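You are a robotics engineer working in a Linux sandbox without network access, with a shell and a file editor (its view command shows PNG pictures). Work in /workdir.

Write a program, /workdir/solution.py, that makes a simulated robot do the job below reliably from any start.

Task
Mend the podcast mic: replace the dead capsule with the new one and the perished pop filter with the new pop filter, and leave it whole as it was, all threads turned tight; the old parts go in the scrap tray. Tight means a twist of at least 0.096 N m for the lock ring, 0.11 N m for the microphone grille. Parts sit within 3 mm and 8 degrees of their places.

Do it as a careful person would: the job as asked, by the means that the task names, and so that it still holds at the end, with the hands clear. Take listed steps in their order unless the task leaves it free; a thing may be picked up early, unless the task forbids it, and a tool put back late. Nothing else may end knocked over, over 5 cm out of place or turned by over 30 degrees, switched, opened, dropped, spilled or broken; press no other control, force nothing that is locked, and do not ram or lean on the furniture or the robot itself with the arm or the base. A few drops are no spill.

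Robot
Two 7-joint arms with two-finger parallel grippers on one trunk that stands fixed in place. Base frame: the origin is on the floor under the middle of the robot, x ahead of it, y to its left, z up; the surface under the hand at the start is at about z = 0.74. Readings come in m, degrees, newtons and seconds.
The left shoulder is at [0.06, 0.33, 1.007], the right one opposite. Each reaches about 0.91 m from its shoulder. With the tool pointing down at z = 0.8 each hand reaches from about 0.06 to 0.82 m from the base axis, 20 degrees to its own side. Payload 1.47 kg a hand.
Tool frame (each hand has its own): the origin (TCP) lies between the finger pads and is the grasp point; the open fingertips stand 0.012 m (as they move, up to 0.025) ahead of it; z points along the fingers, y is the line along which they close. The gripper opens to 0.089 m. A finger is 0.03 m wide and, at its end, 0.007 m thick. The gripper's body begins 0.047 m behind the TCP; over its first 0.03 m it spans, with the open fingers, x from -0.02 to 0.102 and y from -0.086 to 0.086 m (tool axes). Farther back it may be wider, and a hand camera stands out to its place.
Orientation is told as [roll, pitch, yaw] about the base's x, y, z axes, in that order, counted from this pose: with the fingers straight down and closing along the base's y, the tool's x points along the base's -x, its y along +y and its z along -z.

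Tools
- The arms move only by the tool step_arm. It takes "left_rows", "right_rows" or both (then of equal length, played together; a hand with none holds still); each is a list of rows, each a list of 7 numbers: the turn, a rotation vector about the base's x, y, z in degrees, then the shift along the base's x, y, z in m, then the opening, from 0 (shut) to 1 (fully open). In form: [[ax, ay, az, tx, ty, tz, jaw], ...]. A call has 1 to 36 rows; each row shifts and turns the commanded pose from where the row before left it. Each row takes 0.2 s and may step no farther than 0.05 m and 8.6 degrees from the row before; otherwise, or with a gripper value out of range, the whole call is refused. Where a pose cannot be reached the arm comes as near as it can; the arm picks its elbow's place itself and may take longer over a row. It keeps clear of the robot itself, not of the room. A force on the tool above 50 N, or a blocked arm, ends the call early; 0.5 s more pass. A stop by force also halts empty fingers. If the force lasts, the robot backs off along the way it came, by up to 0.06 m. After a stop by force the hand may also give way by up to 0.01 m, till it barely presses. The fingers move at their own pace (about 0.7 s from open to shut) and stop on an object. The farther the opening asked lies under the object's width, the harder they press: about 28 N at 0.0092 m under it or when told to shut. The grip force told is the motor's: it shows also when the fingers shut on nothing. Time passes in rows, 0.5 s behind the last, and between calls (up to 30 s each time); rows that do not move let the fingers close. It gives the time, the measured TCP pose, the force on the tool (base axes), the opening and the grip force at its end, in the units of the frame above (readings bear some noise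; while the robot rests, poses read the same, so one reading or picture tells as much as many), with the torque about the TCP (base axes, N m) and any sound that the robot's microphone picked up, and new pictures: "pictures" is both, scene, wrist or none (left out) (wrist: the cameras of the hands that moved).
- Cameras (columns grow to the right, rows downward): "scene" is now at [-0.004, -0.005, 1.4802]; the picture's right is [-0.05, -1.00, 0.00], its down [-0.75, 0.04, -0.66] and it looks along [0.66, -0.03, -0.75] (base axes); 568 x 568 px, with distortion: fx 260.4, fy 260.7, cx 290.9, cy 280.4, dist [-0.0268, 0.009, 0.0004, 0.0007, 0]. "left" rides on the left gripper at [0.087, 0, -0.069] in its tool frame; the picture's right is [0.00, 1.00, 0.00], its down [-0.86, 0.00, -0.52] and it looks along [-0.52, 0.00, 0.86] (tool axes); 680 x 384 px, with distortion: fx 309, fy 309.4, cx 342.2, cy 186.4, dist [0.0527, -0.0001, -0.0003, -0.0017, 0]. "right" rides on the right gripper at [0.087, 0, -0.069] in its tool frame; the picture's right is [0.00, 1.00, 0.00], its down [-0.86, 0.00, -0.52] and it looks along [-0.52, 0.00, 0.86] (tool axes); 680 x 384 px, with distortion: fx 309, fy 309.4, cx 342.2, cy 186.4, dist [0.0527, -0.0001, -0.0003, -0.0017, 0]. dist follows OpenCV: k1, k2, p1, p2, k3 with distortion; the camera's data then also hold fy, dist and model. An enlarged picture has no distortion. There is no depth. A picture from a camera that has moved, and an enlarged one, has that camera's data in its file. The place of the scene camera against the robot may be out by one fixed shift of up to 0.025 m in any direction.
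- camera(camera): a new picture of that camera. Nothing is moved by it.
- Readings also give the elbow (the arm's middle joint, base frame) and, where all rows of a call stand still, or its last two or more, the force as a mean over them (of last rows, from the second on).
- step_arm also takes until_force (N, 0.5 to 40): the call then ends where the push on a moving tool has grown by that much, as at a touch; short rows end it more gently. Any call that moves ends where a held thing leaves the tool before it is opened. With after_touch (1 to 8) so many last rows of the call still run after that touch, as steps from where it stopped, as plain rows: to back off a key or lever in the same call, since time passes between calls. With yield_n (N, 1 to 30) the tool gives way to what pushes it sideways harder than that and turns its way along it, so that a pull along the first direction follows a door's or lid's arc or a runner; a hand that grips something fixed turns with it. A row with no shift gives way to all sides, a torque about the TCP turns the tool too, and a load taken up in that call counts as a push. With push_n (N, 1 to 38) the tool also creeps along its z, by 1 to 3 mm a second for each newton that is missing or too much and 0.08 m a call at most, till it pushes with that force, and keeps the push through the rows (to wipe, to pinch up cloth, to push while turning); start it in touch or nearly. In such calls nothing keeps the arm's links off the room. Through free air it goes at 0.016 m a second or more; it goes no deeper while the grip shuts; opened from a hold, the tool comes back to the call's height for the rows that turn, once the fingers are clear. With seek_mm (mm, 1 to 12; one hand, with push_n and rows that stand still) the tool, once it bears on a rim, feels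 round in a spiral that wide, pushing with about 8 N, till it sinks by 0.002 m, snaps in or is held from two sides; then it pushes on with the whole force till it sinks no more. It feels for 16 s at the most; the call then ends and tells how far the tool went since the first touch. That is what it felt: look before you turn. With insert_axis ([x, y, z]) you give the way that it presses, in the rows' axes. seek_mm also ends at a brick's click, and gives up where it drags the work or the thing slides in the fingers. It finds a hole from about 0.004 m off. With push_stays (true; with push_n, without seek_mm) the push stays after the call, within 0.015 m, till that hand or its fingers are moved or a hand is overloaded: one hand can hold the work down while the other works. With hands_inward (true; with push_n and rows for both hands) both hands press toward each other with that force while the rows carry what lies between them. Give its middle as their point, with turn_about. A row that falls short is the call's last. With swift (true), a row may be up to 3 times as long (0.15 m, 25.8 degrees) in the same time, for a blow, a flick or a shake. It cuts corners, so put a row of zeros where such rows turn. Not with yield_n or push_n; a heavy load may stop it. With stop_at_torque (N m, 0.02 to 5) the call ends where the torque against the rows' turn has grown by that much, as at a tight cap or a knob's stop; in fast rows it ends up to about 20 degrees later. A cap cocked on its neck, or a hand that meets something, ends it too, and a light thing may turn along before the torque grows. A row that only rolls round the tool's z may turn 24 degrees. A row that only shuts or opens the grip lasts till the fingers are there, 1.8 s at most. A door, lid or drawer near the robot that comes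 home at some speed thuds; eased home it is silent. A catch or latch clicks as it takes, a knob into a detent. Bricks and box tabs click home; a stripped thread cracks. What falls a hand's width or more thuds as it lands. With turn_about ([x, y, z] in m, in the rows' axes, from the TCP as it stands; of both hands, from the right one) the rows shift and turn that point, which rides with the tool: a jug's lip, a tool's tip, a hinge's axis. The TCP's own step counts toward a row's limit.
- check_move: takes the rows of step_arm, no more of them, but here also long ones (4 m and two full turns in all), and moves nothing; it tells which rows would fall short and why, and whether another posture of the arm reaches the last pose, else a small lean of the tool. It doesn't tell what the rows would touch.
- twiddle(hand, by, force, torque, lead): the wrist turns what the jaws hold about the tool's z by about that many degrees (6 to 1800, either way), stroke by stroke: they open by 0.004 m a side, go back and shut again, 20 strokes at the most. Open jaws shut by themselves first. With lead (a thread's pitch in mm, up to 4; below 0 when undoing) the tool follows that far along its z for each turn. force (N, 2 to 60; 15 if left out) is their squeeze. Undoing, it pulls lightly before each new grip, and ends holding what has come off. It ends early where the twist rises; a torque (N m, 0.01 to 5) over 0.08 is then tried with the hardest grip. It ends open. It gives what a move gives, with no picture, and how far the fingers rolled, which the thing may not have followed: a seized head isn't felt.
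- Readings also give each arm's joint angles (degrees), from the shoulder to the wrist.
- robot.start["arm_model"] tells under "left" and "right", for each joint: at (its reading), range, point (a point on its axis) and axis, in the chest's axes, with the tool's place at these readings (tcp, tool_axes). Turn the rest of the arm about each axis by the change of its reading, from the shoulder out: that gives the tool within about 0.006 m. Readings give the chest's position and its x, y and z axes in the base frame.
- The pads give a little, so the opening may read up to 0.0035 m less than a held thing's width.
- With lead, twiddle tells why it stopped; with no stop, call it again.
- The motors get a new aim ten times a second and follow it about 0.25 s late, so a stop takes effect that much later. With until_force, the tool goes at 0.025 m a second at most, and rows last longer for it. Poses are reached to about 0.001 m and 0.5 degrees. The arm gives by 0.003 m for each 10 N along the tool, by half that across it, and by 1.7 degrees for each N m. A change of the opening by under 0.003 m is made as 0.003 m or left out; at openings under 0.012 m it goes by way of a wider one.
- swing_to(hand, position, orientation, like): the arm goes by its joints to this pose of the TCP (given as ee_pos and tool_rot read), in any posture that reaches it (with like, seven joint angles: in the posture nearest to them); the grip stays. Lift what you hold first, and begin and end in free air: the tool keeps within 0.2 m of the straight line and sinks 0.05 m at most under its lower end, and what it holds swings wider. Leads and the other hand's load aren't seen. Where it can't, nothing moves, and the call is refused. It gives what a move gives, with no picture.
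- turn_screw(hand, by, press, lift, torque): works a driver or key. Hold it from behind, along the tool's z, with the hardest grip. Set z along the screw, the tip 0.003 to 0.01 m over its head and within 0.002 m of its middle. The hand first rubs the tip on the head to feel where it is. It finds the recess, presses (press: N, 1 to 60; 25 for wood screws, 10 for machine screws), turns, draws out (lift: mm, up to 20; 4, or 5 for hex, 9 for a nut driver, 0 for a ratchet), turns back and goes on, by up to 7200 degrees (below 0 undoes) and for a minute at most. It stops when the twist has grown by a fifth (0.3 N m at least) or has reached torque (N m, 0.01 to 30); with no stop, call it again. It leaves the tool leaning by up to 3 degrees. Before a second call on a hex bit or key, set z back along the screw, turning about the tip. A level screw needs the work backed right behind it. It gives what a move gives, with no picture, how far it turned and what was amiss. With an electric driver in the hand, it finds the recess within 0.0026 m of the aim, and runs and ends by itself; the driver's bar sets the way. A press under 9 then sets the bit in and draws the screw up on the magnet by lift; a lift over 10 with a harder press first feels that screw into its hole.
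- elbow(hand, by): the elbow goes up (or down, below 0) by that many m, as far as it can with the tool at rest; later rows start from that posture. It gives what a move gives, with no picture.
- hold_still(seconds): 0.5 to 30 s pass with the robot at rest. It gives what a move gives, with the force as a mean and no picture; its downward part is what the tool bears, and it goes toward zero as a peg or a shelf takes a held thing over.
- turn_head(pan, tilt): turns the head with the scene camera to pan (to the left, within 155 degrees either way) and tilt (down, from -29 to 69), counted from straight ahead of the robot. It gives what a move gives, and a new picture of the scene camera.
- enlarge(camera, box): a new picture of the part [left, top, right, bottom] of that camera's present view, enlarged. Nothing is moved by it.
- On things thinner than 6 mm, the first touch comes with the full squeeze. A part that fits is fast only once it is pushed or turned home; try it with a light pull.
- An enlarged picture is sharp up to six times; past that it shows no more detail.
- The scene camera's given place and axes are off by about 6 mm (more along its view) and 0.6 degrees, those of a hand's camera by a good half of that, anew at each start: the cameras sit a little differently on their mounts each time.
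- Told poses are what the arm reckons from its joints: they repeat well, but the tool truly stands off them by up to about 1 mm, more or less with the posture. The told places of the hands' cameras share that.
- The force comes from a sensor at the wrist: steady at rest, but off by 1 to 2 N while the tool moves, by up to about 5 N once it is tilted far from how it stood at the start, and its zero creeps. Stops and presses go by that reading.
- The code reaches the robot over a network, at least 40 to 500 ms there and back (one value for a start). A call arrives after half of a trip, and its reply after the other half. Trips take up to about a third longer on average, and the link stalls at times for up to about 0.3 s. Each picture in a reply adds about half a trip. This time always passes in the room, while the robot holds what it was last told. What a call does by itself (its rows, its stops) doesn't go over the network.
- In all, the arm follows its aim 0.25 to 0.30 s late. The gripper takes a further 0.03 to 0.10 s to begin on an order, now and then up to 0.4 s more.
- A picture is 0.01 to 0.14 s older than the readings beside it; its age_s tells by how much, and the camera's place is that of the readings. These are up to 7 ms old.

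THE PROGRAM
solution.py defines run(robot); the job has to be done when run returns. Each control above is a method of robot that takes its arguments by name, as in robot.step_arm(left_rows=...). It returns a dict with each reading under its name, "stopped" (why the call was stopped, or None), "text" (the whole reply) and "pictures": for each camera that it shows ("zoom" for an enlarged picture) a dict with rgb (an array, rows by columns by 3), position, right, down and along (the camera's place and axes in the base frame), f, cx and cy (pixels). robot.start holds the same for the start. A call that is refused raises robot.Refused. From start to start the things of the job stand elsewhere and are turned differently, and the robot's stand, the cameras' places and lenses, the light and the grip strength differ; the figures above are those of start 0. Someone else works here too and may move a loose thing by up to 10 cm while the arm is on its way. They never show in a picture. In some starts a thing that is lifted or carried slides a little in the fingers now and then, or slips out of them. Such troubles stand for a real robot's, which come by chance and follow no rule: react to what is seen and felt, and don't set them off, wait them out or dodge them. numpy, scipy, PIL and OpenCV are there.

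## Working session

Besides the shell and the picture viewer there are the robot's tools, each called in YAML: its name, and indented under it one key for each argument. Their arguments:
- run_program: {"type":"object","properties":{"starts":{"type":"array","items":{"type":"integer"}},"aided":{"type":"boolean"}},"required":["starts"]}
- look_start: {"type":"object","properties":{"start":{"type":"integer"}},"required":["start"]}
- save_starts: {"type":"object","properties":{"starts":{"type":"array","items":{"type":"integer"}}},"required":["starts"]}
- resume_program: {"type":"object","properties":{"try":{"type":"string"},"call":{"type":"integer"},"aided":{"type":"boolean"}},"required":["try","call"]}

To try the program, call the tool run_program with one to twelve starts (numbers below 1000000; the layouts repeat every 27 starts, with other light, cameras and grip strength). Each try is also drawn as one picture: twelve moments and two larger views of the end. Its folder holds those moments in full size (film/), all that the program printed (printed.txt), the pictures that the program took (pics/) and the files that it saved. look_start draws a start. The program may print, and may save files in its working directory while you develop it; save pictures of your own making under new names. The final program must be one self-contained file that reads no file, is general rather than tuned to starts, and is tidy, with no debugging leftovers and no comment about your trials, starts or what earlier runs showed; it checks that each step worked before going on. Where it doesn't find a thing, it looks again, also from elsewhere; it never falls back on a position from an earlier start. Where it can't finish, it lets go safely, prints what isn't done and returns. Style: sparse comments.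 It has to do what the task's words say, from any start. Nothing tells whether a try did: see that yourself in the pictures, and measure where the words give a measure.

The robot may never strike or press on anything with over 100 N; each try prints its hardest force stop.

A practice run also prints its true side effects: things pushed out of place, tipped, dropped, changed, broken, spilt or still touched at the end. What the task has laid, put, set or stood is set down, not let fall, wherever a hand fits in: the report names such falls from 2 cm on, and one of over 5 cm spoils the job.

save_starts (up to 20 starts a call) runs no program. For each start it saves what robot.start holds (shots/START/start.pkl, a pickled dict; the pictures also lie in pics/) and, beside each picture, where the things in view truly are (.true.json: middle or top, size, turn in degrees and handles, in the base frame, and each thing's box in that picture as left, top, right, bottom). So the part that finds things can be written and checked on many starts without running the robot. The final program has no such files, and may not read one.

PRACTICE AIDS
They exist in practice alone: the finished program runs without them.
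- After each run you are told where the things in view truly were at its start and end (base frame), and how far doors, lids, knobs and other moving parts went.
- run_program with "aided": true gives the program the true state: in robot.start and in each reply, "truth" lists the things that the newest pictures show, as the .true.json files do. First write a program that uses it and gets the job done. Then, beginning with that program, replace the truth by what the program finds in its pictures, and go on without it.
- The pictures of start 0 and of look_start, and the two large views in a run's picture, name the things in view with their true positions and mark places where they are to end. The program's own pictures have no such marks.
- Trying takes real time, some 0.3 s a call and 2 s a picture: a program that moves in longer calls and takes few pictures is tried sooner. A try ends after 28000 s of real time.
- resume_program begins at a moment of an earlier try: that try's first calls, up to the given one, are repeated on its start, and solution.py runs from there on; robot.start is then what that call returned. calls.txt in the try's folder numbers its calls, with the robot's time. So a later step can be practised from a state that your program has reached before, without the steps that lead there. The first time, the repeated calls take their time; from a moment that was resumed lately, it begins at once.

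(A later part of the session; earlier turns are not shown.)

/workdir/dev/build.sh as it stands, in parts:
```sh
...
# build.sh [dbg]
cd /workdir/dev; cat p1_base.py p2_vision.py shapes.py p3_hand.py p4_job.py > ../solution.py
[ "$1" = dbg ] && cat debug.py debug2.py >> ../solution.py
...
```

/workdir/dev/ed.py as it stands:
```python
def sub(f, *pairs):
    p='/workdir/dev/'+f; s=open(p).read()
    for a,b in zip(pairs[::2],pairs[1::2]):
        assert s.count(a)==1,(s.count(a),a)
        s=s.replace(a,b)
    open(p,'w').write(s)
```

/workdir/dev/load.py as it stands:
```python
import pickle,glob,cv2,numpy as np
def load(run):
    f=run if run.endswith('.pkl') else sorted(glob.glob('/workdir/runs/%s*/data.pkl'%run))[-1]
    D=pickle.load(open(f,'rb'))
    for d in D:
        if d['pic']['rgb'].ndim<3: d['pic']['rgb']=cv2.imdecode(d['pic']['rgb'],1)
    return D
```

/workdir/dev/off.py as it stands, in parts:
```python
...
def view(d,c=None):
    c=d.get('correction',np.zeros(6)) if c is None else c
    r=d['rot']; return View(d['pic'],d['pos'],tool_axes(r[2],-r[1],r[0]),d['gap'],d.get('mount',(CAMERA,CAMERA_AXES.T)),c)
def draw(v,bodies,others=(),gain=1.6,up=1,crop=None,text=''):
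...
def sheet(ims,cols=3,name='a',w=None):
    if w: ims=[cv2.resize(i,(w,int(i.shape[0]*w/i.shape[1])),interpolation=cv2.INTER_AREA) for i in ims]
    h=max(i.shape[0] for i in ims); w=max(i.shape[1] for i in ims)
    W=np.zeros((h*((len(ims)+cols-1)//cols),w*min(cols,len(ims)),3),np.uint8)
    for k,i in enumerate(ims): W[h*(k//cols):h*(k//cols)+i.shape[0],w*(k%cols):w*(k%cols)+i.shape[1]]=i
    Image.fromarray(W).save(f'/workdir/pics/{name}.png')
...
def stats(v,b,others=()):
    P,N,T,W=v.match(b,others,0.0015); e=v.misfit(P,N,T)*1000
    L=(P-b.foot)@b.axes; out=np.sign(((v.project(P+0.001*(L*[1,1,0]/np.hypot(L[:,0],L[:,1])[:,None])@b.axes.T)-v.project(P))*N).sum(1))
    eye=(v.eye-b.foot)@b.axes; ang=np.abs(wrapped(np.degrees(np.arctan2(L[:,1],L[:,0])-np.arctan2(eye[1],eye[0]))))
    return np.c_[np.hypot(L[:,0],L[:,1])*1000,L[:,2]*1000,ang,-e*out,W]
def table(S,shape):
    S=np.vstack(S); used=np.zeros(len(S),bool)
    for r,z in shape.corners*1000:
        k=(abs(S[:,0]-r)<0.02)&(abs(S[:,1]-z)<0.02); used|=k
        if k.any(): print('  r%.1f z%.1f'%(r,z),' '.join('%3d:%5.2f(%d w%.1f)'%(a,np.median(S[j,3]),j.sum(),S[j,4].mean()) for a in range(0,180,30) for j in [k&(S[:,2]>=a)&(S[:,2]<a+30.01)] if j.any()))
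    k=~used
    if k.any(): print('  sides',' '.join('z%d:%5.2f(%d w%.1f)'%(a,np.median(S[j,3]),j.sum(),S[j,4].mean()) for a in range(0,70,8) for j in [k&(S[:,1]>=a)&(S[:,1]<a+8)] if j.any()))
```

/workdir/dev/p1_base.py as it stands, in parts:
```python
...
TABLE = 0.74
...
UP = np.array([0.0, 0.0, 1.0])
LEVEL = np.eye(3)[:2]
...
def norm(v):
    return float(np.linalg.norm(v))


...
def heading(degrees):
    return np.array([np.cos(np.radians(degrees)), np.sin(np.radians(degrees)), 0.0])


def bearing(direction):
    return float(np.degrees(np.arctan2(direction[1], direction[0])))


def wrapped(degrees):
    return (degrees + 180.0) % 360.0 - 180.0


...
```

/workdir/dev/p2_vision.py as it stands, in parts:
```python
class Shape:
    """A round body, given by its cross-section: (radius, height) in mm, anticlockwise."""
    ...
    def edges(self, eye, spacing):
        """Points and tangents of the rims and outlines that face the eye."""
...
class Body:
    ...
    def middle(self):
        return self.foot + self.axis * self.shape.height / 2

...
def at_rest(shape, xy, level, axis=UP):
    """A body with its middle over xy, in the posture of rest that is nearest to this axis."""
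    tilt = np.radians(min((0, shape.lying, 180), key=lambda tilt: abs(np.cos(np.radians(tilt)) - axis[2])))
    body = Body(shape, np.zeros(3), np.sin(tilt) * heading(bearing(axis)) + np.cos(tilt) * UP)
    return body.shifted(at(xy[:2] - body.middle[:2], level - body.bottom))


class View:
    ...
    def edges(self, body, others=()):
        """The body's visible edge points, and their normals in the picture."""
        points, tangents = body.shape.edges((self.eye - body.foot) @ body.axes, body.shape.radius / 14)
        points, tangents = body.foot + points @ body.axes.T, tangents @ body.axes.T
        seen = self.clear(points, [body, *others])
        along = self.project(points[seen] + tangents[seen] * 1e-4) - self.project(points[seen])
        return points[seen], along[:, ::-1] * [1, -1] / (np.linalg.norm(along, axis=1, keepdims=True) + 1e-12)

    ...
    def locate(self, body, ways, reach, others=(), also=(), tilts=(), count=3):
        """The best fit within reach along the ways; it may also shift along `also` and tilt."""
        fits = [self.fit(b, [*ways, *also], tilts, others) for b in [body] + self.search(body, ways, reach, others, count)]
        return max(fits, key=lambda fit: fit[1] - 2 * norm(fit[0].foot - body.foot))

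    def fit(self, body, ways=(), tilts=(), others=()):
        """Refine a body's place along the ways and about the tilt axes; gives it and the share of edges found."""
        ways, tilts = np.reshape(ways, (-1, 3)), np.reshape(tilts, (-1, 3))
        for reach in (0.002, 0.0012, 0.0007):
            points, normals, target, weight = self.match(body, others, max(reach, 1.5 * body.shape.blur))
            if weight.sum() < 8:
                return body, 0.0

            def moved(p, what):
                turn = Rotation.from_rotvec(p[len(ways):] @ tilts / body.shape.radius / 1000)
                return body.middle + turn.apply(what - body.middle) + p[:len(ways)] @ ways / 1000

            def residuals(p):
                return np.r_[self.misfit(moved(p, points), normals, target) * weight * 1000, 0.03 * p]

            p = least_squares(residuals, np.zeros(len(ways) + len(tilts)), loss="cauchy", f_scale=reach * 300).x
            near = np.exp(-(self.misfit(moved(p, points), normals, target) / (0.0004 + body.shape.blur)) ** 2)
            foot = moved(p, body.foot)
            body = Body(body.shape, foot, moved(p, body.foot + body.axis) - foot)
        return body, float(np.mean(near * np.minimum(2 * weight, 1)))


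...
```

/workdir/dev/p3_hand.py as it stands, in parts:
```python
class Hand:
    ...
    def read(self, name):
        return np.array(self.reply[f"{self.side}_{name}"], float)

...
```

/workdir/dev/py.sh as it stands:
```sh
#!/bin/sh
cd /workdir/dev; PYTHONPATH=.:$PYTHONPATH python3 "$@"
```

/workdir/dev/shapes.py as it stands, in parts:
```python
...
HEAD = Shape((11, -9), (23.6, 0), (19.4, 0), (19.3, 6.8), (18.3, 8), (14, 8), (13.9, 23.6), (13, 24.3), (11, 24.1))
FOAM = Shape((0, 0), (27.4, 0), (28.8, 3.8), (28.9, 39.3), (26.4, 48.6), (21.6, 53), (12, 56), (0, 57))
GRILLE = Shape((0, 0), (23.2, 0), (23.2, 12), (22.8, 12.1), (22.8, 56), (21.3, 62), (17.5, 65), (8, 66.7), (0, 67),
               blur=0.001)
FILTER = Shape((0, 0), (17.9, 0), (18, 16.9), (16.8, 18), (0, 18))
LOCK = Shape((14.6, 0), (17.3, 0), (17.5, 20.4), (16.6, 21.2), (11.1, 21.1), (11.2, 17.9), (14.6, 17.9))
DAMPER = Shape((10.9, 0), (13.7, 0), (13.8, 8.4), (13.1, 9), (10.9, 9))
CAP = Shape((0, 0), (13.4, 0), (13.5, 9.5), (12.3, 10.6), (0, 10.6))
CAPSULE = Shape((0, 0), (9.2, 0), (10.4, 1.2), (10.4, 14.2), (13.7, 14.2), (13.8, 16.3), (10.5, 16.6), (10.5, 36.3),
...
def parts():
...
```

View /workdir/pics/a.png

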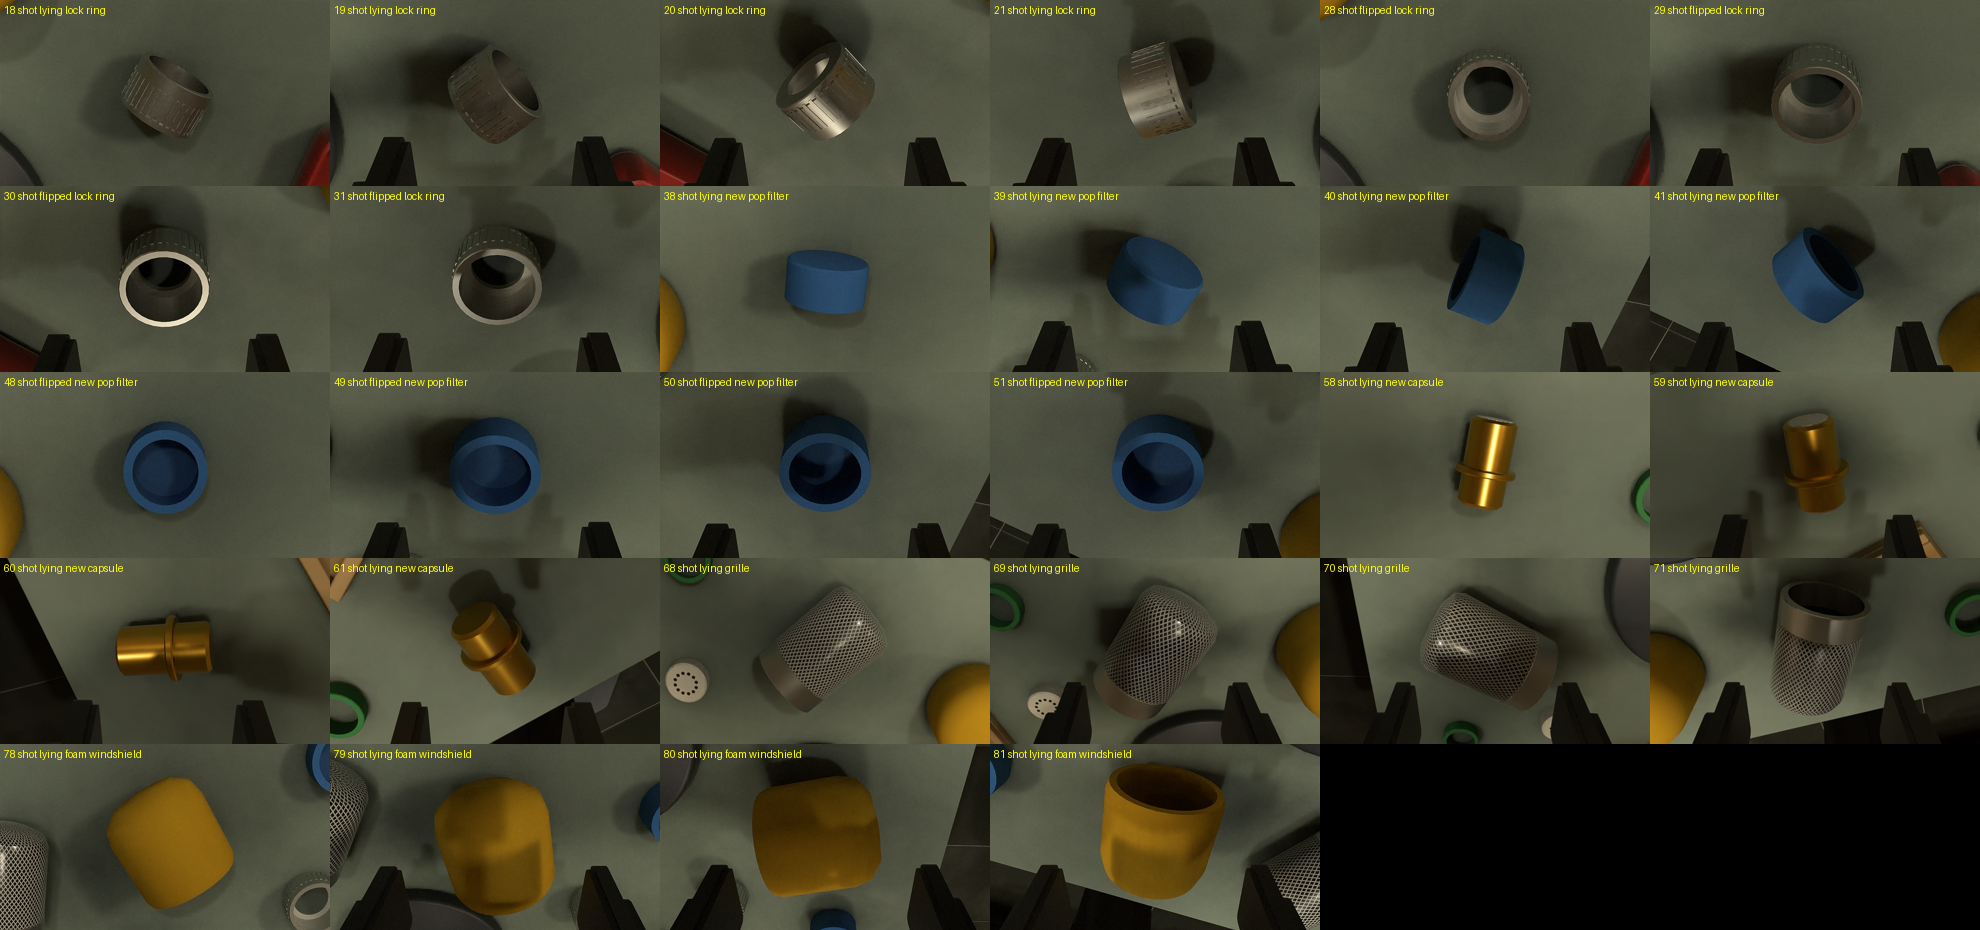

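```bash
cd /workdir/dev; cat > /tmp/e.py <<'EOF'
from ed import sub
sub('shapes.py',
'FOAM = Shape((0, 0), (27.4, 0), (28.8, 3.8), (28.9, 39.3), (26.4, 48.6), (21.6, 53), (12, 56), (0, 57))',
'FOAM = Shape((0, 48), (23.5, 44), (23.5, 0), (27.4, 0), (28.8, 3.8), (28.9, 39.3), (26.4, 48.6), (21.6, 53), (12, 56),\n             (0, 57))',
'''GRILLE = Shape((0, 0), (23.2, 0), (23.2, 12), (22.8, 12.1), (22.8, 56), (21.3, 62), (17.5, 65), (8, 66.7), (0, 67),
               blur=0.001)''', '''GRILLE = Shape((0, 60), (19.8, 58), (19.8, 0), (23.2, 0), (23.2, 12), (22.8, 12.1), (22.8, 56), (21.3, 62), (17.5, 65),
               (8, 66.7), (0, 67), blur=0.001)''',
'FILTER = Shape((0, 0), (17.9, 0),', 'FILTER = Shape((0, 13), (14.1, 13), (14.1, 0), (17.9, 0),',
'CAP = Shape((0, 0), (13.4, 0),', 'CAP = Shape((0, 7.5), (10.7, 7.5), (10.7, 0), (13.4, 0),')
EOF
./py.sh /tmp/e.py; cat > /tmp/t.py <<'EOF'
from off import *
P={p.name:p for p in parts()}
TN={'grille':'microphone grille'}
ims=[]; S={}
def items():
    for run in ('053_start11','054_start11','057_start11'):
        for i,d in enumerate(load(run)):
            if d['tag'].startswith('shot'):
                name=d['tag'].split(' ',2)[2]; t=d['truth'][TN.get(name,name)]
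                ax=np.array(d['body'][1])
                if t['tilt']>170: ax=-UP
                yield run,i,d,P[name],at_rest(P[name].shape,np.array(t['centre']),TABLE,ax)
for run,i,d,p,b in items():
    v=view(d); f,q=v.locate(b,LEVEL,0.003,tilts=[UP]*(b.posture=='lying'))
    print(run,i,p.name,b.posture,'q%.2f'%q,(f.middle-b.middle)*1000,round(wrapped(bearing(f.axis)-bearing(b.axis))))
    S.setdefault(p.name,[]).append(stats(v,f)); ims.append(draw(v,[f],crop=p.shape.height/2+0.02,text='%d %.2f'%(i,q)))
for n in S: print(n); table(S[n],P[n].shape)
sheet(ims,cols=8,w=250)
EOF
./py.sh /tmp/t.py
```

```text
053_start11 11 resonator cap flipped q0.90 [0.58 0.25 0.  ] 0
053_start11 12 resonator cap flipped q0.90 [-0.25  0.15  0.  ] 0
053_start11 13 resonator cap flipped q0.94 [ 0.5  -0.89  0.  ] 0
053_start11 14 resonator cap flipped q0.93 [1.43 0.17 0.  ] 0
054_start11 7 resonator cap lying q0.87 [ 0.88 -0.64  0.  ] 0
054_start11 8 resonator cap lying q0.93 [-0.05  0.14  0.  ] 0
054_start11 9 resonator cap lying q0.96 [-0.02 -1.02  0.  ] 0
054_start11 10 resonator cap lying q0.90 [ 1.35 -0.69  0.  ] 0
057_start11 18 lock ring lying q0.59 [1.29 0.35 0.  ] 0
057_start11 19 lock ring lying q0.62 [-0.25  0.66  0.  ] 0
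057_start11 20 lock ring lying q0.73 [ 0.14 -1.34  0.  ] 1
057_start11 21 lock ring lying q0.74 [ 2.27 -0.25  0.  ] 0
057_start11 28 lock ring flipped q0.83 [1.76 1.04 0.  ] 0
057_start11 29 lock ring flipped q0.86 [-0.34  0.9   0.  ] 0
057_start11 30 lock ring flipped q0.82 [ 0.44 -1.05  0.  ] 0
057_start11 31 lock ring flipped q0.80 [2.17 0.19 0.  ] 0
057_start11 38 new pop filter lying q0.67 [ 1.96 -0.03  0.  ] 0
057_start11 39 new pop filter lying q0.63 [0.19 0.24 0.  ] 0
057_start11 40 new pop filter lying q0.75 [ 0.64 -1.48  0.  ] 1
057_start11 41 new pop filter lying q0.77 [ 2.81 -0.49  0.  ] -2
057_start11 48 new pop filter flipped q0.97 [1.61 0.06 0.  ] 0
057_start11 49 new pop filter flipped q0.88 [-0.09  0.29  0.  ] 0
057_start11 50 new pop filter flipped q0.85 [ 0.05 -0.94  0.  ] 0
057_start11 51 new pop filter flipped q0.85 [ 1.84 -0.51  0.  ] 0
057_start11 58 new capsule lying q0.54 [ 0.26 -0.05  0.  ] 0
057_start11 59 new capsule lying q0.56 [-0.12 -0.15  0.  ] -1
057_start11 60 new capsule lying q0.40 [-0.61  1.75  0.  ] -1
057_start11 61 new capsule lying q0.50 [ 1.48 -0.92  0.  ] 0
057_start11 68 grille lying q0.60 [ 2.45 -3.24  0.  ] -1
057_start11 69 grille lying q0.60 [-0.09 -2.23  0.  ] -1
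057_start11 70 grille lying q0.68 [ 3.41 -0.02  0.  ] 0
057_start11 71 grille lying q0.53 [ 3.55 -3.2   0.  ] 1
057_start11 78 foam windshield lying q0.32 [-0.13  0.12  0.  ] 0
057_start11 79 foam windshield lying q0.42 [3.57 0.9  0.  ] 0
057_start11 80 foam windshield lying q0.51 [ 2.83 -0.97  0.  ] 1
057_start11 81 foam windshield lying q0.50 [ 3.14 -0.38  0.  ] -1
resonator cap
  r10.7 z7.5  60: 0.16(3 w1.0)  90: 0.16(46 w0.9) 120: 0.08(50 w0.5) 150: 0.07(60 w0.5)
  r10.7 z0.0   0: 0.16(80 w0.9)  30: 0.16(83 w1.0)  60: 0.09(83 w1.0)  90: 0.08(80 w0.9) 120: 0.08(82 w0.9) 150: 0.07(82 w1.0)
  r13.4 z0.0   0: 0.00(118 w1.0)  30:-0.01(115 w1.0)  60:-0.02(115 w1.0)  90:-0.05(103 w1.0) 120:-0.03(103 w1.0) 150:-0.03(103 w1.0)
  r13.5 z9.5   0:-0.04(115 w0.9)  30:-0.07(122 w0.9)  60:-0.11(94 w1.0)  90:-0.11(12 w1.0)
  r12.3 z10.6   0:-0.08(41 w1.0)  30:-0.06(36 w1.0)  60:-0.03(12 w1.0)  90: 0.02(2 w1.0) 120:-0.01(14 w1.0) 150:-0.02(13 w1.0)
  sides z0:-0.04(128 w1.0) z8:-0.07(48 w1.0)
lock ring
  r14.6 z0.0   0:-0.19(73 w1.0)  30:-0.24(75 w0.8)  60:-0.16(73 w0.7)  90:-0.10(77 w0.9) 120:-0.08(73 w1.0) 150:-0.03(73 w1.0)
  r17.3 z0.0   0: 0.04(115 w1.0)  30:-0.06(116 w1.0)  60:-0.22(112 w0.9)  90:-0.27(87 w1.0) 120:-0.24(87 w1.0) 150:-0.20(87 w0.9)
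  r17.5 z20.4   0: 0.07(118 w0.8)  30:-0.12(116 w0.8)  60:-0.17(90 w0.8)  90:-0.45(12 w0.5)
  r16.6 z21.2   0:-0.27(28 w0.9)  30:-0.20(23 w1.0)  60:-0.19(4 w1.0)  90:-0.05(18 w0.5) 120:-0.53(27 w0.6) 150:-0.28(28 w0.4)
  r11.1 z21.1   0: 0.08(18 w0.1)  30: 0.17(19 w0.2)  60:-0.03(23 w0.5)  90: 0.12(58 w0.9) 120: 0.22(55 w0.9) 150: 0.17(56 w0.9)
  r11.2 z17.9  30:-0.11(7 w1.0)  60:-0.29(15 w1.0)  90:-0.14(43 w0.9) 120:-0.03(55 w0.7) 150:-0.02(56 w0.7)
  r14.6 z17.9  90:-0.07(36 w0.8) 120: 0.07(49 w0.5) 150: 0.07(49 w0.5)
  sides z0:-0.08(96 w1.0) z8: 0.01(112 w1.0) z16:-0.11(56 w0.9)
new pop filter
  r14.1 z13.0  60: 0.07(2 w1.0)  90:-0.09(39 w0.9) 120:-0.26(48 w0.9) 150:-0.24(59 w0.8)
  r14.1 z0.0   0:-0.02(68 w0.9)  30:-0.06(70 w0.9)  60:-0.12(71 w0.7)  90:-0.18(68 w0.7) 120:-0.15(66 w0.8) 150:-0.10(71 w0.9)
  r17.9 z0.0   0:-0.02(120 w0.9)  30:-0.07(112 w0.9)  60:-0.09(114 w1.0)  90:-0.22(90 w1.0) 120:-0.16(84 w1.0) 150:-0.12(90 w1.0)
  r18.0 z16.9   0:-0.16(119 w1.0)  30:-0.15(114 w1.0)  60:-0.16(90 w1.0)  90:-0.08(8 w1.0)
  r16.8 z18.0   0:-0.28(27 w1.0)  30:-0.23(17 w1.0)  60:-0.07(4 w1.0)  90: 0.00(21 w1.0) 120:-0.19(27 w1.0) 150:-0.15(27 w1.0)
  sides z0:-0.13(96 w1.0) z8:-0.15(96 w1.0) z16:-0.09(24 w1.0)
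new capsule
  r9.2 z0.0   0:-0.39(19 w1.0)  30:-0.75(20 w1.0)  60:-0.16(8 w0.4)  90:-0.74(3 w1.0) 120:-0.38(17 w1.0) 150: 0.26(19 w0.7)
  r10.4 z1.2   0: 0.01(44 w0.5)  30:-0.08(44 w0.7)  60:-0.31(43 w0.8)  90:-0.14(20 w1.0) 120: 0.21(3 w0.7)
  r10.4 z14.2   0:-0.01(33 w0.3)  30:-0.03(33 w0.4)  60:-0.05(34 w0.9)  90: 0.07(1 w1.0)
  r13.7 z14.2   0:-0.01(58 w0.4)  30:-0.02(59 w0.6)  60: 0.02(56 w0.3)  90: 0.02(46 w0.1) 120:-0.03(10 w0.4)
  r13.8 z16.3   0:-0.11(58 w0.8)  30: 0.07(60 w0.8)  60:-0.20(54 w0.5)  90: 0.00(14 w0.8) 120: 0.15(4 w0.8)
  r10.5 z16.6   0:-0.11(23 w0.6)  30: 0.17(22 w0.8)  60: 0.15(16 w0.8)  90:-0.38(2 w0.9)
  r10.5 z36.3   0: 0.03(45 w0.8)  30: 0.25(44 w0.8)  60: 0.11(41 w0.8)  90:-0.26(5 w0.6)
  r8.8 z37.7   0:-0.48(19 w1.0)  30: 0.07(15 w1.0)  60: 0.24(4 w0.9)  90:-0.57(5 w0.7) 120:-0.36(10 w0.6) 150:-0.20(9 w1.0)
  r8.3 z37.7   0:-0.03(9 w0.3)  30:-0.03(9 w0.4)  60:-0.13(9 w0.4)  90:-0.31(8 w0.6) 120:-0.21(9 w0.8) 150:-0.11(9 w1.0)
  r8.3 z37.6   0: 0.26(9 w0.3)  30: 0.01(9 w0.4)  60: 0.30(9 w0.3)  90:-0.24(8 w0.6) 120:-0.23(9 w0.9) 150:-0.00(9 w1.0)
  sides z0:-0.23(72 w0.9) z8:-0.20(58 w0.8) z16: 0.03(50 w0.8) z24:-0.10(64 w0.8) z32:-0.05(44 w0.8)
grille
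  r19.8 z0.0   0:-0.54(38 w0.8)  30:-0.23(37 w0.8)  60: 0.13(39 w0.8)  90:-1.02(39 w0.7) 120:-0.42(38 w0.6) 150: 0.84(37 w1.0)
  r23.2 z0.0   0:-0.56(59 w0.8)  30:-0.43(58 w0.8)  60:-0.73(54 w0.5)  90:-0.45(44 w0.5) 120:-1.44(44 w0.4) 150: 0.09(44 w1.0)
  r23.2 z12.0   0: 0.25(59 w0.6)  30: 0.00(58 w0.6)  60:-0.11(49 w0.7)  90: 0.35(2 w0.5)
  r22.8 z12.1   0: 0.25(59 w0.6)  30:-0.03(57 w0.6)  60: 0.32(32 w0.5)
  r22.8 z56.0  60: 0.42(13 w0.5)
  r21.3 z62.0   0: 0.04(54 w0.6)  30:-0.07(54 w0.6)  60:-0.12(37 w0.7)  90: 0.06(9 w0.7)
  r17.5 z65.0   0: 0.46(22 w1.0)  30: 0.37(16 w0.9)  60:-0.21(2 w1.0)  90:-0.13(4 w1.0) 120:-0.18(11 w1.0) 150:-0.64(11 w1.0)
  sides z0: 0.04(40 w0.6) z8:-0.09(30 w0.7) z16: 0.01(40 w0.8) z24:-0.03(40 w0.8) z32:-0.00(40 w0.8) z40:-0.00(32 w0.8) z48: 0.07(40 w0.6) z56:-0.19(44 w0.6) z64: 0.69(6 w0.8)
foam windshield
  r23.5 z0.0   0: 0.07(24 w0.6)  30:-0.09(22 w0.5)  60:-0.18(24 w0.4)  90:-0.03(26 w0.1) 120:-0.14(24 w0.2) 150:-0.76(24 w0.5)
  r27.4 z0.0   0:-0.01(56 w0.7)  30:-0.05(55 w0.4)  60:-0.05(37 w0.1)  90: 0.04(29 w0.1) 120: 0.01(28 w0.1) 150: 0.06(27 w0.2)
  r28.8 z3.8  30:-0.11(1 w0.0)  60:-0.02(16 w0.0)
  r28.9 z39.3  60:-0.25(14 w1.0)
  r26.4 z48.6   0: 0.06(14 w0.7)  30:-0.15(12 w0.5)  60:-0.05(18 w0.5)  90:-0.09(9 w0.8)
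  r21.6 z53.0   0:-0.09(22 w0.4)  30:-0.03(22 w0.6)  60:-0.00(2 w0.4)  90:-0.03(4 w0.8) 120: 0.03(11 w0.9) 150: 0.11(11 w0.9)
  sides z0:-0.03(32 w0.1) z8:-0.26(32 w0.7) z16:-0.31(22 w1.0) z24:-0.24(16 w1.0) z32:-0.30(24 w1.0) z40: 0.17(38 w0.8) z48:-0.10(18 w0.5)
```

View /workdir/pics/a.png

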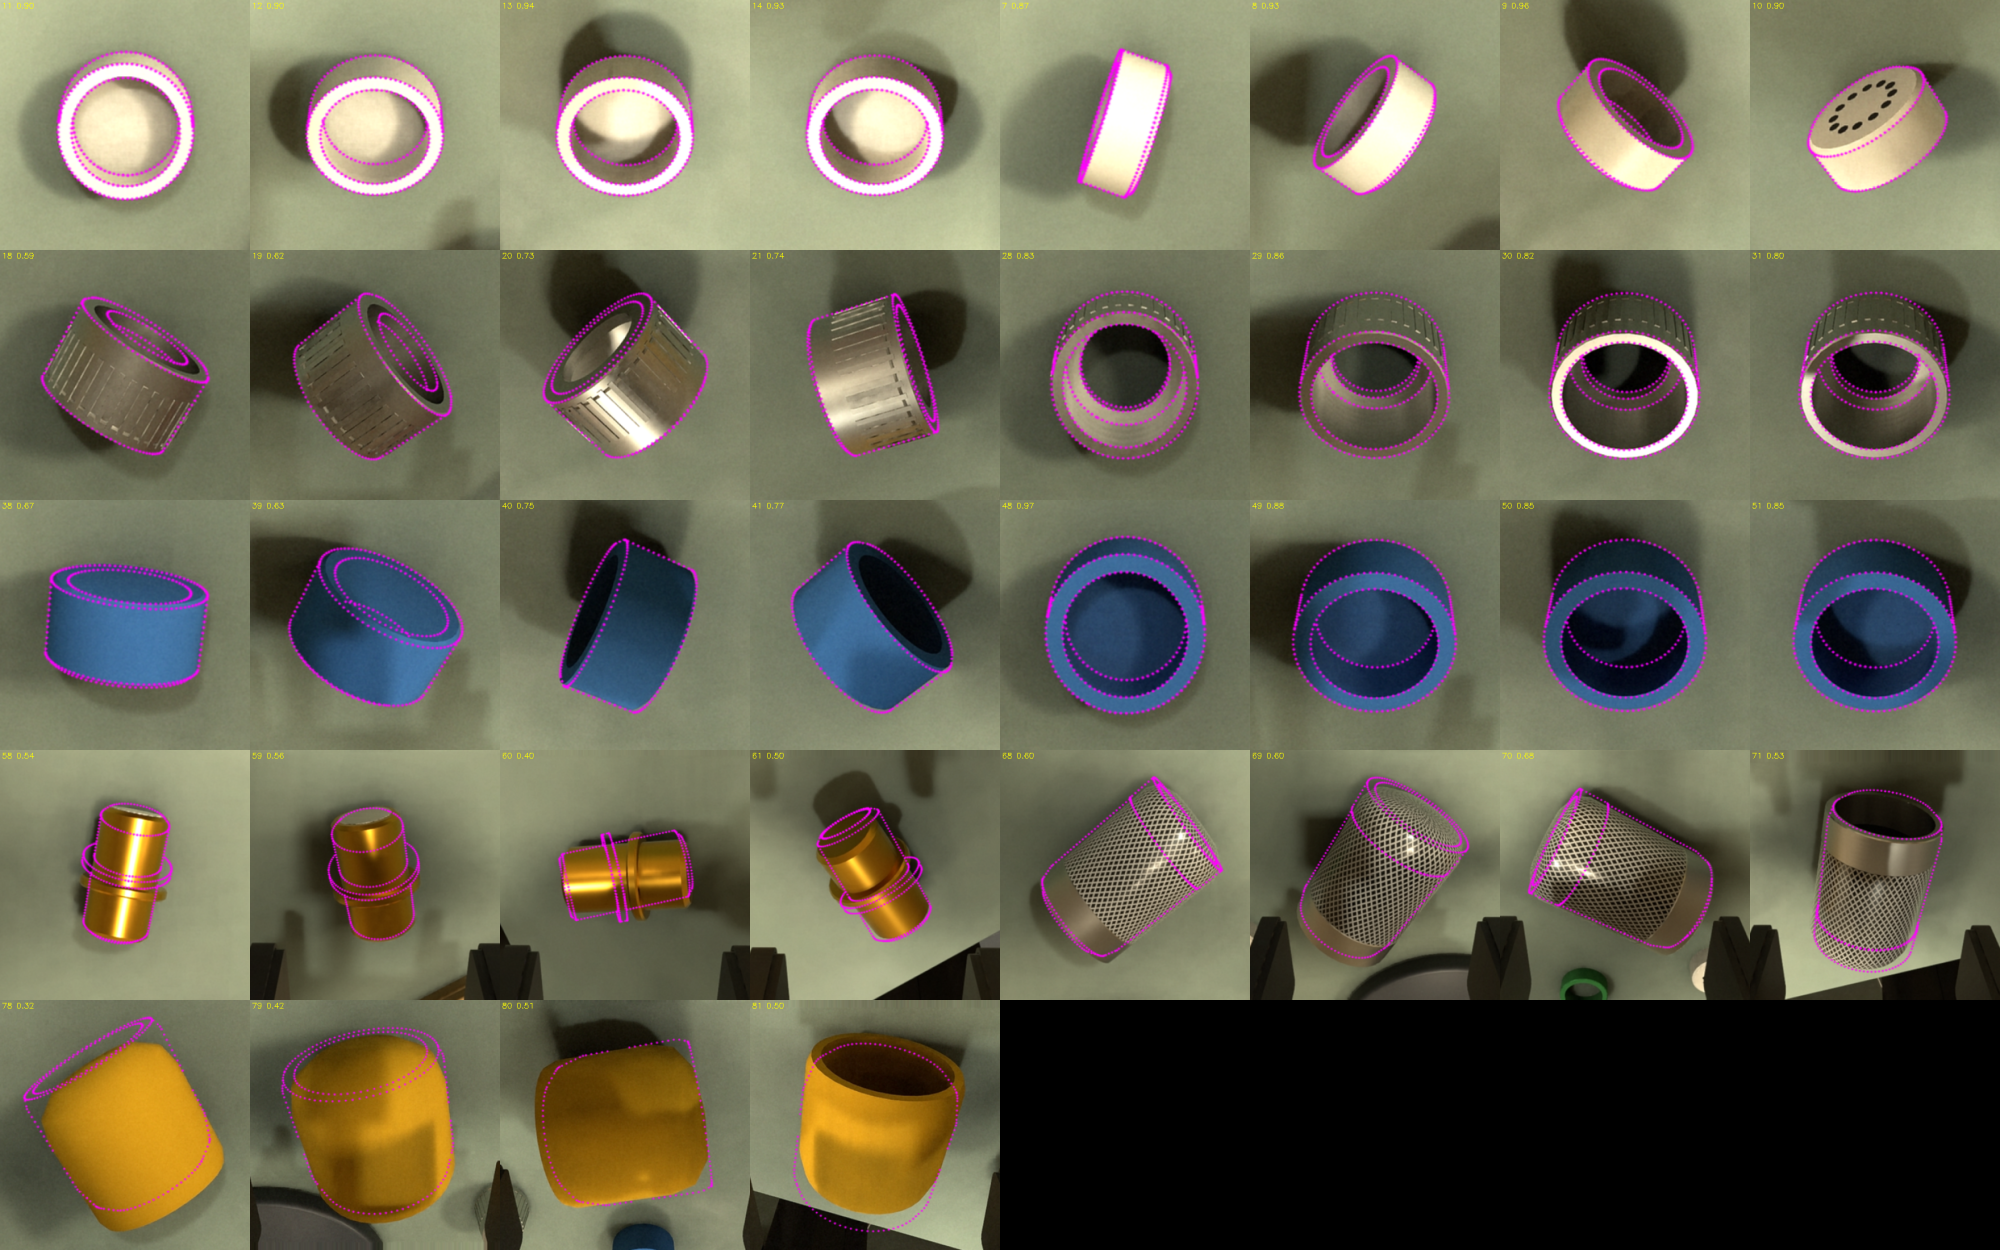

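```bash
cd /workdir/dev; cat > /tmp/e.py <<'EOF'
from ed import sub
sub('p2_vision.py', '''    def fit(self, body, ways=(), tilts=(), others=()):''', '''    def recognise(self, postures, reach, others=()):
        """Of these resting bodies, each shifted and turned to fit, the one that explains the most edges."""
        count = 3 if len(postures) < 3 else 1
        fits = [self.locate(body, LEVEL, reach, others, tilts=[UP] * (body.posture == "lying"), count=count)
                for body in postures]
        return max(fits, key=lambda fit: (fit[1] - 0.55) * len(self.edges(fit[0], others)[0]) ** 0.5)

    def fit(self, body, ways=(), tilts=(), others=()):''')
EOF
./py.sh /tmp/e.py; cat > /tmp/t.py <<'EOF'
from off import *
import time
from multiprocessing import Pool
P={p.name:p for p in parts()}
TN={'grille':'microphone grille'}
def items():
    for run in ('053_start11','054_start11','057_start11'):
        for i,d in enumerate(load(run)):
            if d['tag'].startswith('shot'):
                name=d['tag'].split(' ',2)[2]; t=d['truth'][TN.get(name,name)]
                ax=np.array(d['body'][1])*(-1 if run[:3]=='057' else 1)
                if t['tilt']>170: ax=-UP
                yield run,i,d,name,at_rest(P[name].shape,np.array(t['centre']),TABLE,ax)
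    for run in ('049_start11','049_start7','048_start3'):
        seen={}
        log=open(glob.glob('/workdir/runs/%s/log.txt'%run)[0]).read().split('\n'); D=load(run)
        for a,b in zip(log,log[1:]):
            if b.startswith('# SIGHT') and ' True ' in b and ' enlarge ' in a:
                name=b[8:b.index(' True')]; i=int(a.split(' pic')[1].split()[0]); d=D[i]; t=d['truth'].get(TN.get(name,name))
                seen[name]=seen.get(name,0)+1
                if t and seen[name]<3: yield run,i,d,name,at_rest(P[name].shape,np.array(t['centre']),round(t['centre'][2]-P[name].shape.height/2,3),UP)
def job(a):
    run,i,d,name,b=a; v=view(d); t0=time.time(); rng=np.random.default_rng(i)
    xy=b.middle[:2]+rng.uniform(-.005,.005,2); out=[]
    for ax in [UP,-UP]+[heading(a) for a in range(0,360,20)]:
        g=at_rest(b.shape,xy,b.bottom,ax)
        f,q=v.locate(g,LEVEL,0.015,tilts=[UP]*(g.posture=='lying'),count=1)
        pts,nn=v.edges(f); 
        out.append((q,len(pts),float(f.axis@b.axis),norm(f.middle-b.middle),f.posture))
    return run,i,name,b.posture,out,time.time()-t0
if __name__=='__main__':
    import pickle
    R=Pool(4).map(job,list(items())); pickle.dump(R,open('/tmp/R.pkl','wb'))
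    for run,i,name,post,out,t in R:
        good=[o for o in out if o[2]>0.98 and o[3]<0.004]; bad=sorted([o for o in out if o not in good and o[2]<0.9],key=lambda o:-o[0])
        g=max(good) if good else (0,0)
        print(run[:3],i,name[:12].ljust(12),post.ljust(7),'good %.2f n%d'%g[:2],'| bad',' '.join('%.2f n%d %s%+.1f'%(o[0],o[1],o[4][0],o[2]) for o in bad[:3]),'t%.1f'%t)
EOF
nproc; OMP_NUM_THREADS=1 ./py.sh /tmp/t.py
```

```text
2
053 11 resonator ca flipped good 0.90 n256 | bad 0.99 n147 u-1.0 0.38 n151 l+0.0 0.38 n152 l-0.0 t18.1
053 12 resonator ca flipped good 0.90 n253 | bad 0.99 n147 u-1.0 0.50 n150 l-0.0 0.49 n151 l+0.0 t15.0
053 13 resonator ca flipped good 0.94 n252 | bad 0.97 n147 u-1.0 0.49 n150 l-0.0 0.45 n150 l-0.0 t17.6
053 14 resonator ca flipped good 0.93 n253 | bad 0.99 n147 u-1.0 0.53 n151 l-0.0 0.52 n151 l-0.0 t13.6
054 7 resonator ca lying   good 0.87 n262 | bad 0.67 n152 l-1.0 0.37 n152 l-1.0 0.26 n264 l-0.9 t16.6
054 8 resonator ca lying   good 0.92 n254 | bad 0.85 n151 l-1.0 0.45 n149 l-0.3 0.44 n150 l-0.0 t15.8
054 9 resonator ca lying   good 0.65 n262 | bad 0.88 n150 l-1.0 0.78 n150 l-1.0 0.50 n151 l-0.5 t11.8
054 10 resonator ca lying   good 0.90 n150 | bad 0.66 n264 l-1.0 0.46 n263 l-1.0 0.33 n150 l+0.4 t14.7
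057 18 lock ring    lying   good 0.62 n270 | bad 0.51 n261 u+0.0 0.50 n235 l-1.0 0.47 n217 l+0.1 t21.3
057 19 lock ring    lying   good 0.82 n260 | bad 0.56 n239 l-1.0 0.50 n236 l+0.1 0.47 n254 l+0.2 t18.5
057 20 lock ring    lying   good 0.83 n240 | bad 0.71 n258 l-1.0 0.55 n240 l+0.1 0.54 n260 l-0.1 t15.2
057 21 lock ring    lying   good 0.80 n217 | bad 0.73 n268 l-1.0 0.59 n242 l+0.2 0.52 n241 l+0.5 t19.4
057 28 lock ring    flipped good 0.83 n346 | bad 0.59 n262 u-1.0 0.49 n270 l-0.0 0.47 n235 l+0.0 t17.9
057 29 lock ring    flipped good 0.86 n324 | bad 0.56 n250 l-0.0 0.54 n250 l-0.0 0.52 n268 l-0.0 t16.6
057 30 lock ring    flipped good 0.83 n321 | bad 0.58 n266 u-1.0 0.58 n250 l-0.0 0.57 n271 l-0.0 t17.0
057 31 lock ring    flipped good 0.80 n323 | bad 0.57 n252 l-0.0 0.56 n265 u-1.0 0.55 n252 l+0.0 t16.4
057 38 new pop filt lying   good 0.82 n155 | bad 0.62 n258 l-1.0 0.35 n258 l-1.0 0.30 n152 u+0.0 t21.4
057 39 new pop filt lying   good 0.78 n156 | bad 0.60 n255 l-1.0 0.52 n259 l-1.0 0.39 n155 l+0.6 t16.1
057 40 new pop filt lying   good 0.86 n256 | bad 0.73 n154 l-1.0 0.51 n154 l+0.8 0.49 n260 l-0.8 t15.4
057 41 new pop filt lying   good 0.90 n250 | bad 0.77 n156 l-1.0 0.49 n154 l+0.0 0.49 n251 l-0.1 t12.9
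057 48 new pop filt flipped good 0.97 n258 | bad 0.98 n152 u-1.0 0.43 n155 l+0.0 0.42 n257 l-0.0 t17.8
057 49 new pop filt flipped good 0.88 n253 | bad 0.96 n152 u-1.0 0.53 n153 l+0.0 0.52 n155 l-0.0 t15.4
057 50 new pop filt flipped good 0.85 n253 | bad 0.95 n152 u-1.0 0.57 n255 l+0.0 0.57 n156 l-0.0 t18.6
057 51 new pop filt flipped good 0.85 n253 | bad 0.95 n152 u-1.0 0.53 n257 l-0.0 0.51 n154 l-0.0 t15.4
057 58 new capsule  lying   good 0.66 n446 | bad 0.52 n325 l-1.0 0.48 n358 u-0.2 0.44 n270 f+0.2 t28.4
057 59 new capsule  lying   good 0.81 n429 | bad 0.50 n368 l-0.0 0.48 n294 l-0.9 0.46 n378 u-0.2 t24.4
057 60 new capsule  lying   good 0.58 n329 | bad 0.51 n336 l-0.9 0.47 n320 l-0.8 0.45 n272 f+0.2 t23.6
057 61 new capsule  lying   good 0.87 n295 | bad 0.52 n272 f+0.2 0.48 n294 l+0.8 0.47 n433 l-0.9 t26.9
057 68 grille       lying   good 0.57 n292 | bad 0.52 n386 l-1.0 0.46 n296 u+0.0 0.46 n385 l+0.3 t26.4
057 69 grille       lying   good 0.54 n287 | bad 0.63 n332 l-0.4 0.62 n337 l-1.0 0.59 n349 l-0.1 t22.7
057 70 grille       lying   good 0.60 n266 | bad 0.60 n319 l-0.0 0.58 n329 l-0.3 0.55 n360 l-1.0 t23.0
057 71 grille       lying   good 0.60 n329 | bad 0.52 n286 l-1.0 0.50 n240 l-0.3 0.47 n324 l+0.9 t24.8
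057 78 foam windshi lying   good 0.82 n124 | bad 0.49 n115 u+0.0 0.45 n296 f+0.0 0.45 n115 l-0.0 t14.8
057 79 foam windshi lying   good 0.54 n123 | bad 0.58 n125 u+0.0 0.58 n235 l-1.0 0.58 n114 l-0.1 t10.2
057 80 foam windshi lying   good 0.46 n115 | bad 0.61 n236 l-0.0 0.57 n120 u+0.0 0.57 n239 l-0.4 t13.6
057 81 foam windshi lying   good 0.54 n233 | bad 0.56 n120 u+0.0 0.48 n123 l-1.0 0.44 n111 l-0.6 t12.8
049 10 new capsule  upright good 0.73 n334 | bad 0.54 n270 l-0.2 0.53 n257 f-1.0 0.51 n274 l-0.2 t30.5
049 12 new pop filt upright good 0.64 n157 | bad 0.54 n157 l+0.0 0.37 n256 l+0.0 0.37 n253 f-1.0 t17.6
049 23 foam windshi upright good 0.98 n130 | bad 0.37 n114 l+0.0 0.36 n121 l+0.0 0.36 n115 l+0.0 t13.3
049 29 grille       upright good 0.75 n284 | bad 0.64 n288 l+0.0 0.58 n315 f-1.0 0.56 n329 l+0.0 t23.4
049 35 perished pop upright good 0.99 n153 | bad 0.58 n253 f-1.0 0.35 n155 l+0.0 0.34 n156 l+0.0 t15.0
049 41 resonator ca upright good 0.98 n147 | bad 0.60 n252 f-1.0 0.47 n151 l+0.0 0.44 n151 l+0.0 t17.5
049 47 lock ring    upright good 0.84 n265 | bad 0.41 n262 l+0.0 0.41 n321 f-1.0 0.39 n243 l+0.0 t19.5
049 53 damping ring upright good 0.99 n249 | bad 0.96 n249 f-1.0 0.47 n255 l+0.0 0.46 n256 l+0.0 t19.6
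049 59 dead capsule upright good 0.88 n379 | bad 0.58 n271 f-1.0 0.37 n295 l-0.2 0.34 n427 l-0.2 t20.9
049 61 dead capsule upright good 0.82 n378 | bad 0.70 n269 f-1.0 0.57 n294 l-0.2 0.52 n347 l-0.2 t22.2
049 66 perished pop upright good 0.94 n152 | bad 0.67 n253 f-1.0 0.51 n256 l+0.0 0.51 n254 l+0.0 t14.2
049 71 new capsule  upright good 0.88 n378 | bad 0.65 n272 f-1.0 0.51 n296 l-0.2 0.50 n295 l-0.2 t22.3
049 76 damping ring upright good 0.98 n249 | bad 0.95 n250 f-1.0 0.47 n255 l+0.0 0.47 n257 l+0.0 t17.4
049 81 lock ring    upright good 0.86 n263 | bad 0.44 n262 l+0.0 0.44 n243 l+0.0 0.44 n320 f-1.0 t17.4
049 99 resonator ca upright good 0.98 n147 | bad 0.60 n252 f-1.0 0.47 n150 l+0.0 0.44 n261 l+0.0 t12.7
049 104 new pop filt upright good 0.97 n153 | bad 0.55 n254 f-1.0 0.38 n154 l+0.0 0.33 n154 l+0.0 t16.0
049 109 grille       upright good 0.77 n284 | bad 0.59 n288 l+0.0 0.56 n313 f-1.0 0.54 n287 l+0.0 t21.6
049 114 foam windshi upright good 0.99 n127 | bad 0.36 n116 l+0.0 0.35 n124 l+0.0 0.35 n116 l+0.0 t13.8
049 10 new capsule  upright good 0.81 n388 | bad 0.64 n284 f-1.0 0.54 n299 l-0.2 0.50 n377 l-0.2 t28.9
049 12 new pop filt upright good 0.00 n0 | bad 0.63 n159 l+0.0 0.59 n157 l+0.0 0.48 n251 l+0.0 t19.3
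049 23 foam windshi upright good 0.97 n128 | bad 0.47 n115 l+0.0 0.45 n126 l+0.0 0.45 n112 l+0.0 t9.4
049 29 grille       upright good 0.82 n282 | bad 0.57 n286 l+0.0 0.57 n312 f-1.0 0.55 n330 l+0.0 t16.5
049 35 perished pop upright good 0.99 n152 | bad 0.62 n253 f-1.0 0.41 n145 l+0.0 0.38 n155 l+0.0 t11.6
049 41 resonator ca upright good 0.99 n148 | bad 0.66 n251 f-1.0 0.48 n148 l+0.0 0.46 n262 l+0.0 t13.9
049 47 lock ring    upright good 0.83 n266 | bad 0.44 n260 l+0.0 0.43 n324 f-1.0 0.42 n256 l+0.0 t15.0
049 53 damping ring upright good 0.98 n248 | bad 0.95 n250 f-1.0 0.50 n255 l+0.0 0.48 n235 l+0.0 t17.1
049 59 dead capsule upright good 0.90 n374 | bad 0.67 n269 f-1.0 0.55 n324 l-0.2 0.53 n350 l-0.2 t19.6
049 61 dead capsule upright good 0.91 n376 | bad 0.79 n269 f-1.0 0.72 n335 l-0.2 0.72 n326 l-0.2 t17.8
049 66 perished pop upright good 0.98 n152 | bad 0.77 n253 f-1.0 0.72 n258 l+0.0 0.71 n154 l+0.0 t9.2
049 71 new capsule  upright good 0.90 n377 | bad 0.73 n269 f-1.0 0.55 n293 l-0.2 0.53 n427 l-0.2 t21.3
049 76 damping ring upright good 0.98 n249 | bad 0.95 n250 f-1.0 0.51 n256 l+0.0 0.48 n235 l+0.0 t12.9
049 81 lock ring    upright good 0.84 n266 | bad 0.44 n260 l+0.0 0.44 n324 f-1.0 0.43 n253 l+0.0 t15.4
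049 86 resonator ca upright good 0.99 n147 | bad 0.65 n253 f-1.0 0.50 n149 l+0.0 0.50 n150 l+0.0 t12.8
049 91 new pop filt upright good 0.97 n151 | bad 0.62 n253 f-1.0 0.44 n154 l+0.0 0.40 n154 l+0.0 t15.5
049 96 grille       upright good 0.82 n282 | bad 0.62 n286 l+0.0 0.60 n287 l+0.0 0.57 n315 f-1.0 t22.7
049 101 foam windshi upright good 0.97 n127 | bad 0.46 n112 l+0.0 0.44 n124 l+0.0 0.44 n113 l+0.0 t13.6
048 10 new capsule  upright good 0.00 n0 | bad 0.73 n283 f-1.0 0.68 n300 l-0.2 0.62 n299 l-0.2 t27.8
048 12 new pop filt upright good 0.89 n156 | bad 0.56 n254 f-1.0 0.51 n158 l+0.0 0.44 n258 l+0.0 t15.5
048 24 foam windshi upright good 0.97 n127 | bad 0.56 n261 f-1.0 0.56 n120 l+0.0 0.55 n110 l+0.0 t9.1
048 30 grille       upright good 0.80 n283 | bad 0.61 n336 l+0.0 0.57 n321 l+0.0 0.57 n285 l+0.0 t11.9
048 37 perished pop upright good 0.97 n152 | bad 0.79 n255 l+0.0 0.79 n154 l+0.0 0.79 n253 f-1.0 t10.1
048 42 resonator ca upright good 0.97 n148 | bad 0.61 n254 f-1.0 0.49 n151 l+0.0 0.47 n150 l+0.0 t5.0
048 48 lock ring    upright good 0.92 n263 | bad 0.69 n320 f-1.0 0.56 n272 l+0.0 0.56 n230 l+0.0 t16.3
048 54 damping ring upright good 0.99 n249 | bad 0.97 n249 f-1.0 0.59 n218 l+0.0 0.58 n249 l+0.0 t13.2
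048 60 dead capsule upright good 0.92 n374 | bad 0.78 n272 f-1.0 0.75 n427 l-0.2 0.72 n296 l-0.2 t14.8
048 61 new capsule  upright good 0.91 n377 | bad 0.79 n271 f-1.0 0.69 n437 l-0.2 0.68 n295 l-0.2 t12.3
048 72 damping ring upright good 0.99 n248 | bad 0.96 n249 f-1.0 0.65 n217 l+0.0 0.61 n231 l+0.0 t6.0
048 88 lock ring    upright good 0.84 n262 | bad 0.56 n255 l+0.0 0.55 n209 l+0.0 0.53 n241 l+0.0 t6.9
048 93 resonator ca upright good 0.98 n148 | bad 0.62 n253 f-1.0 0.50 n151 l+0.0 0.48 n150 l+0.0 t15.7
048 98 new pop filt upright good 0.97 n153 | bad 0.74 n254 f-1.0 0.58 n261 l+0.0 0.57 n155 l+0.0 t9.6
048 109 grille       upright good 0.77 n284 | bad 0.56 n303 f-1.0 0.56 n329 l+0.0 0.56 n287 l+0.0 t15.0
048 116 foam windshi upright good 0.98 n61 | bad 0.62 n58 l+0.0 0.61 n59 l+0.0 0.60 n57 l+0.0 t4.9
```

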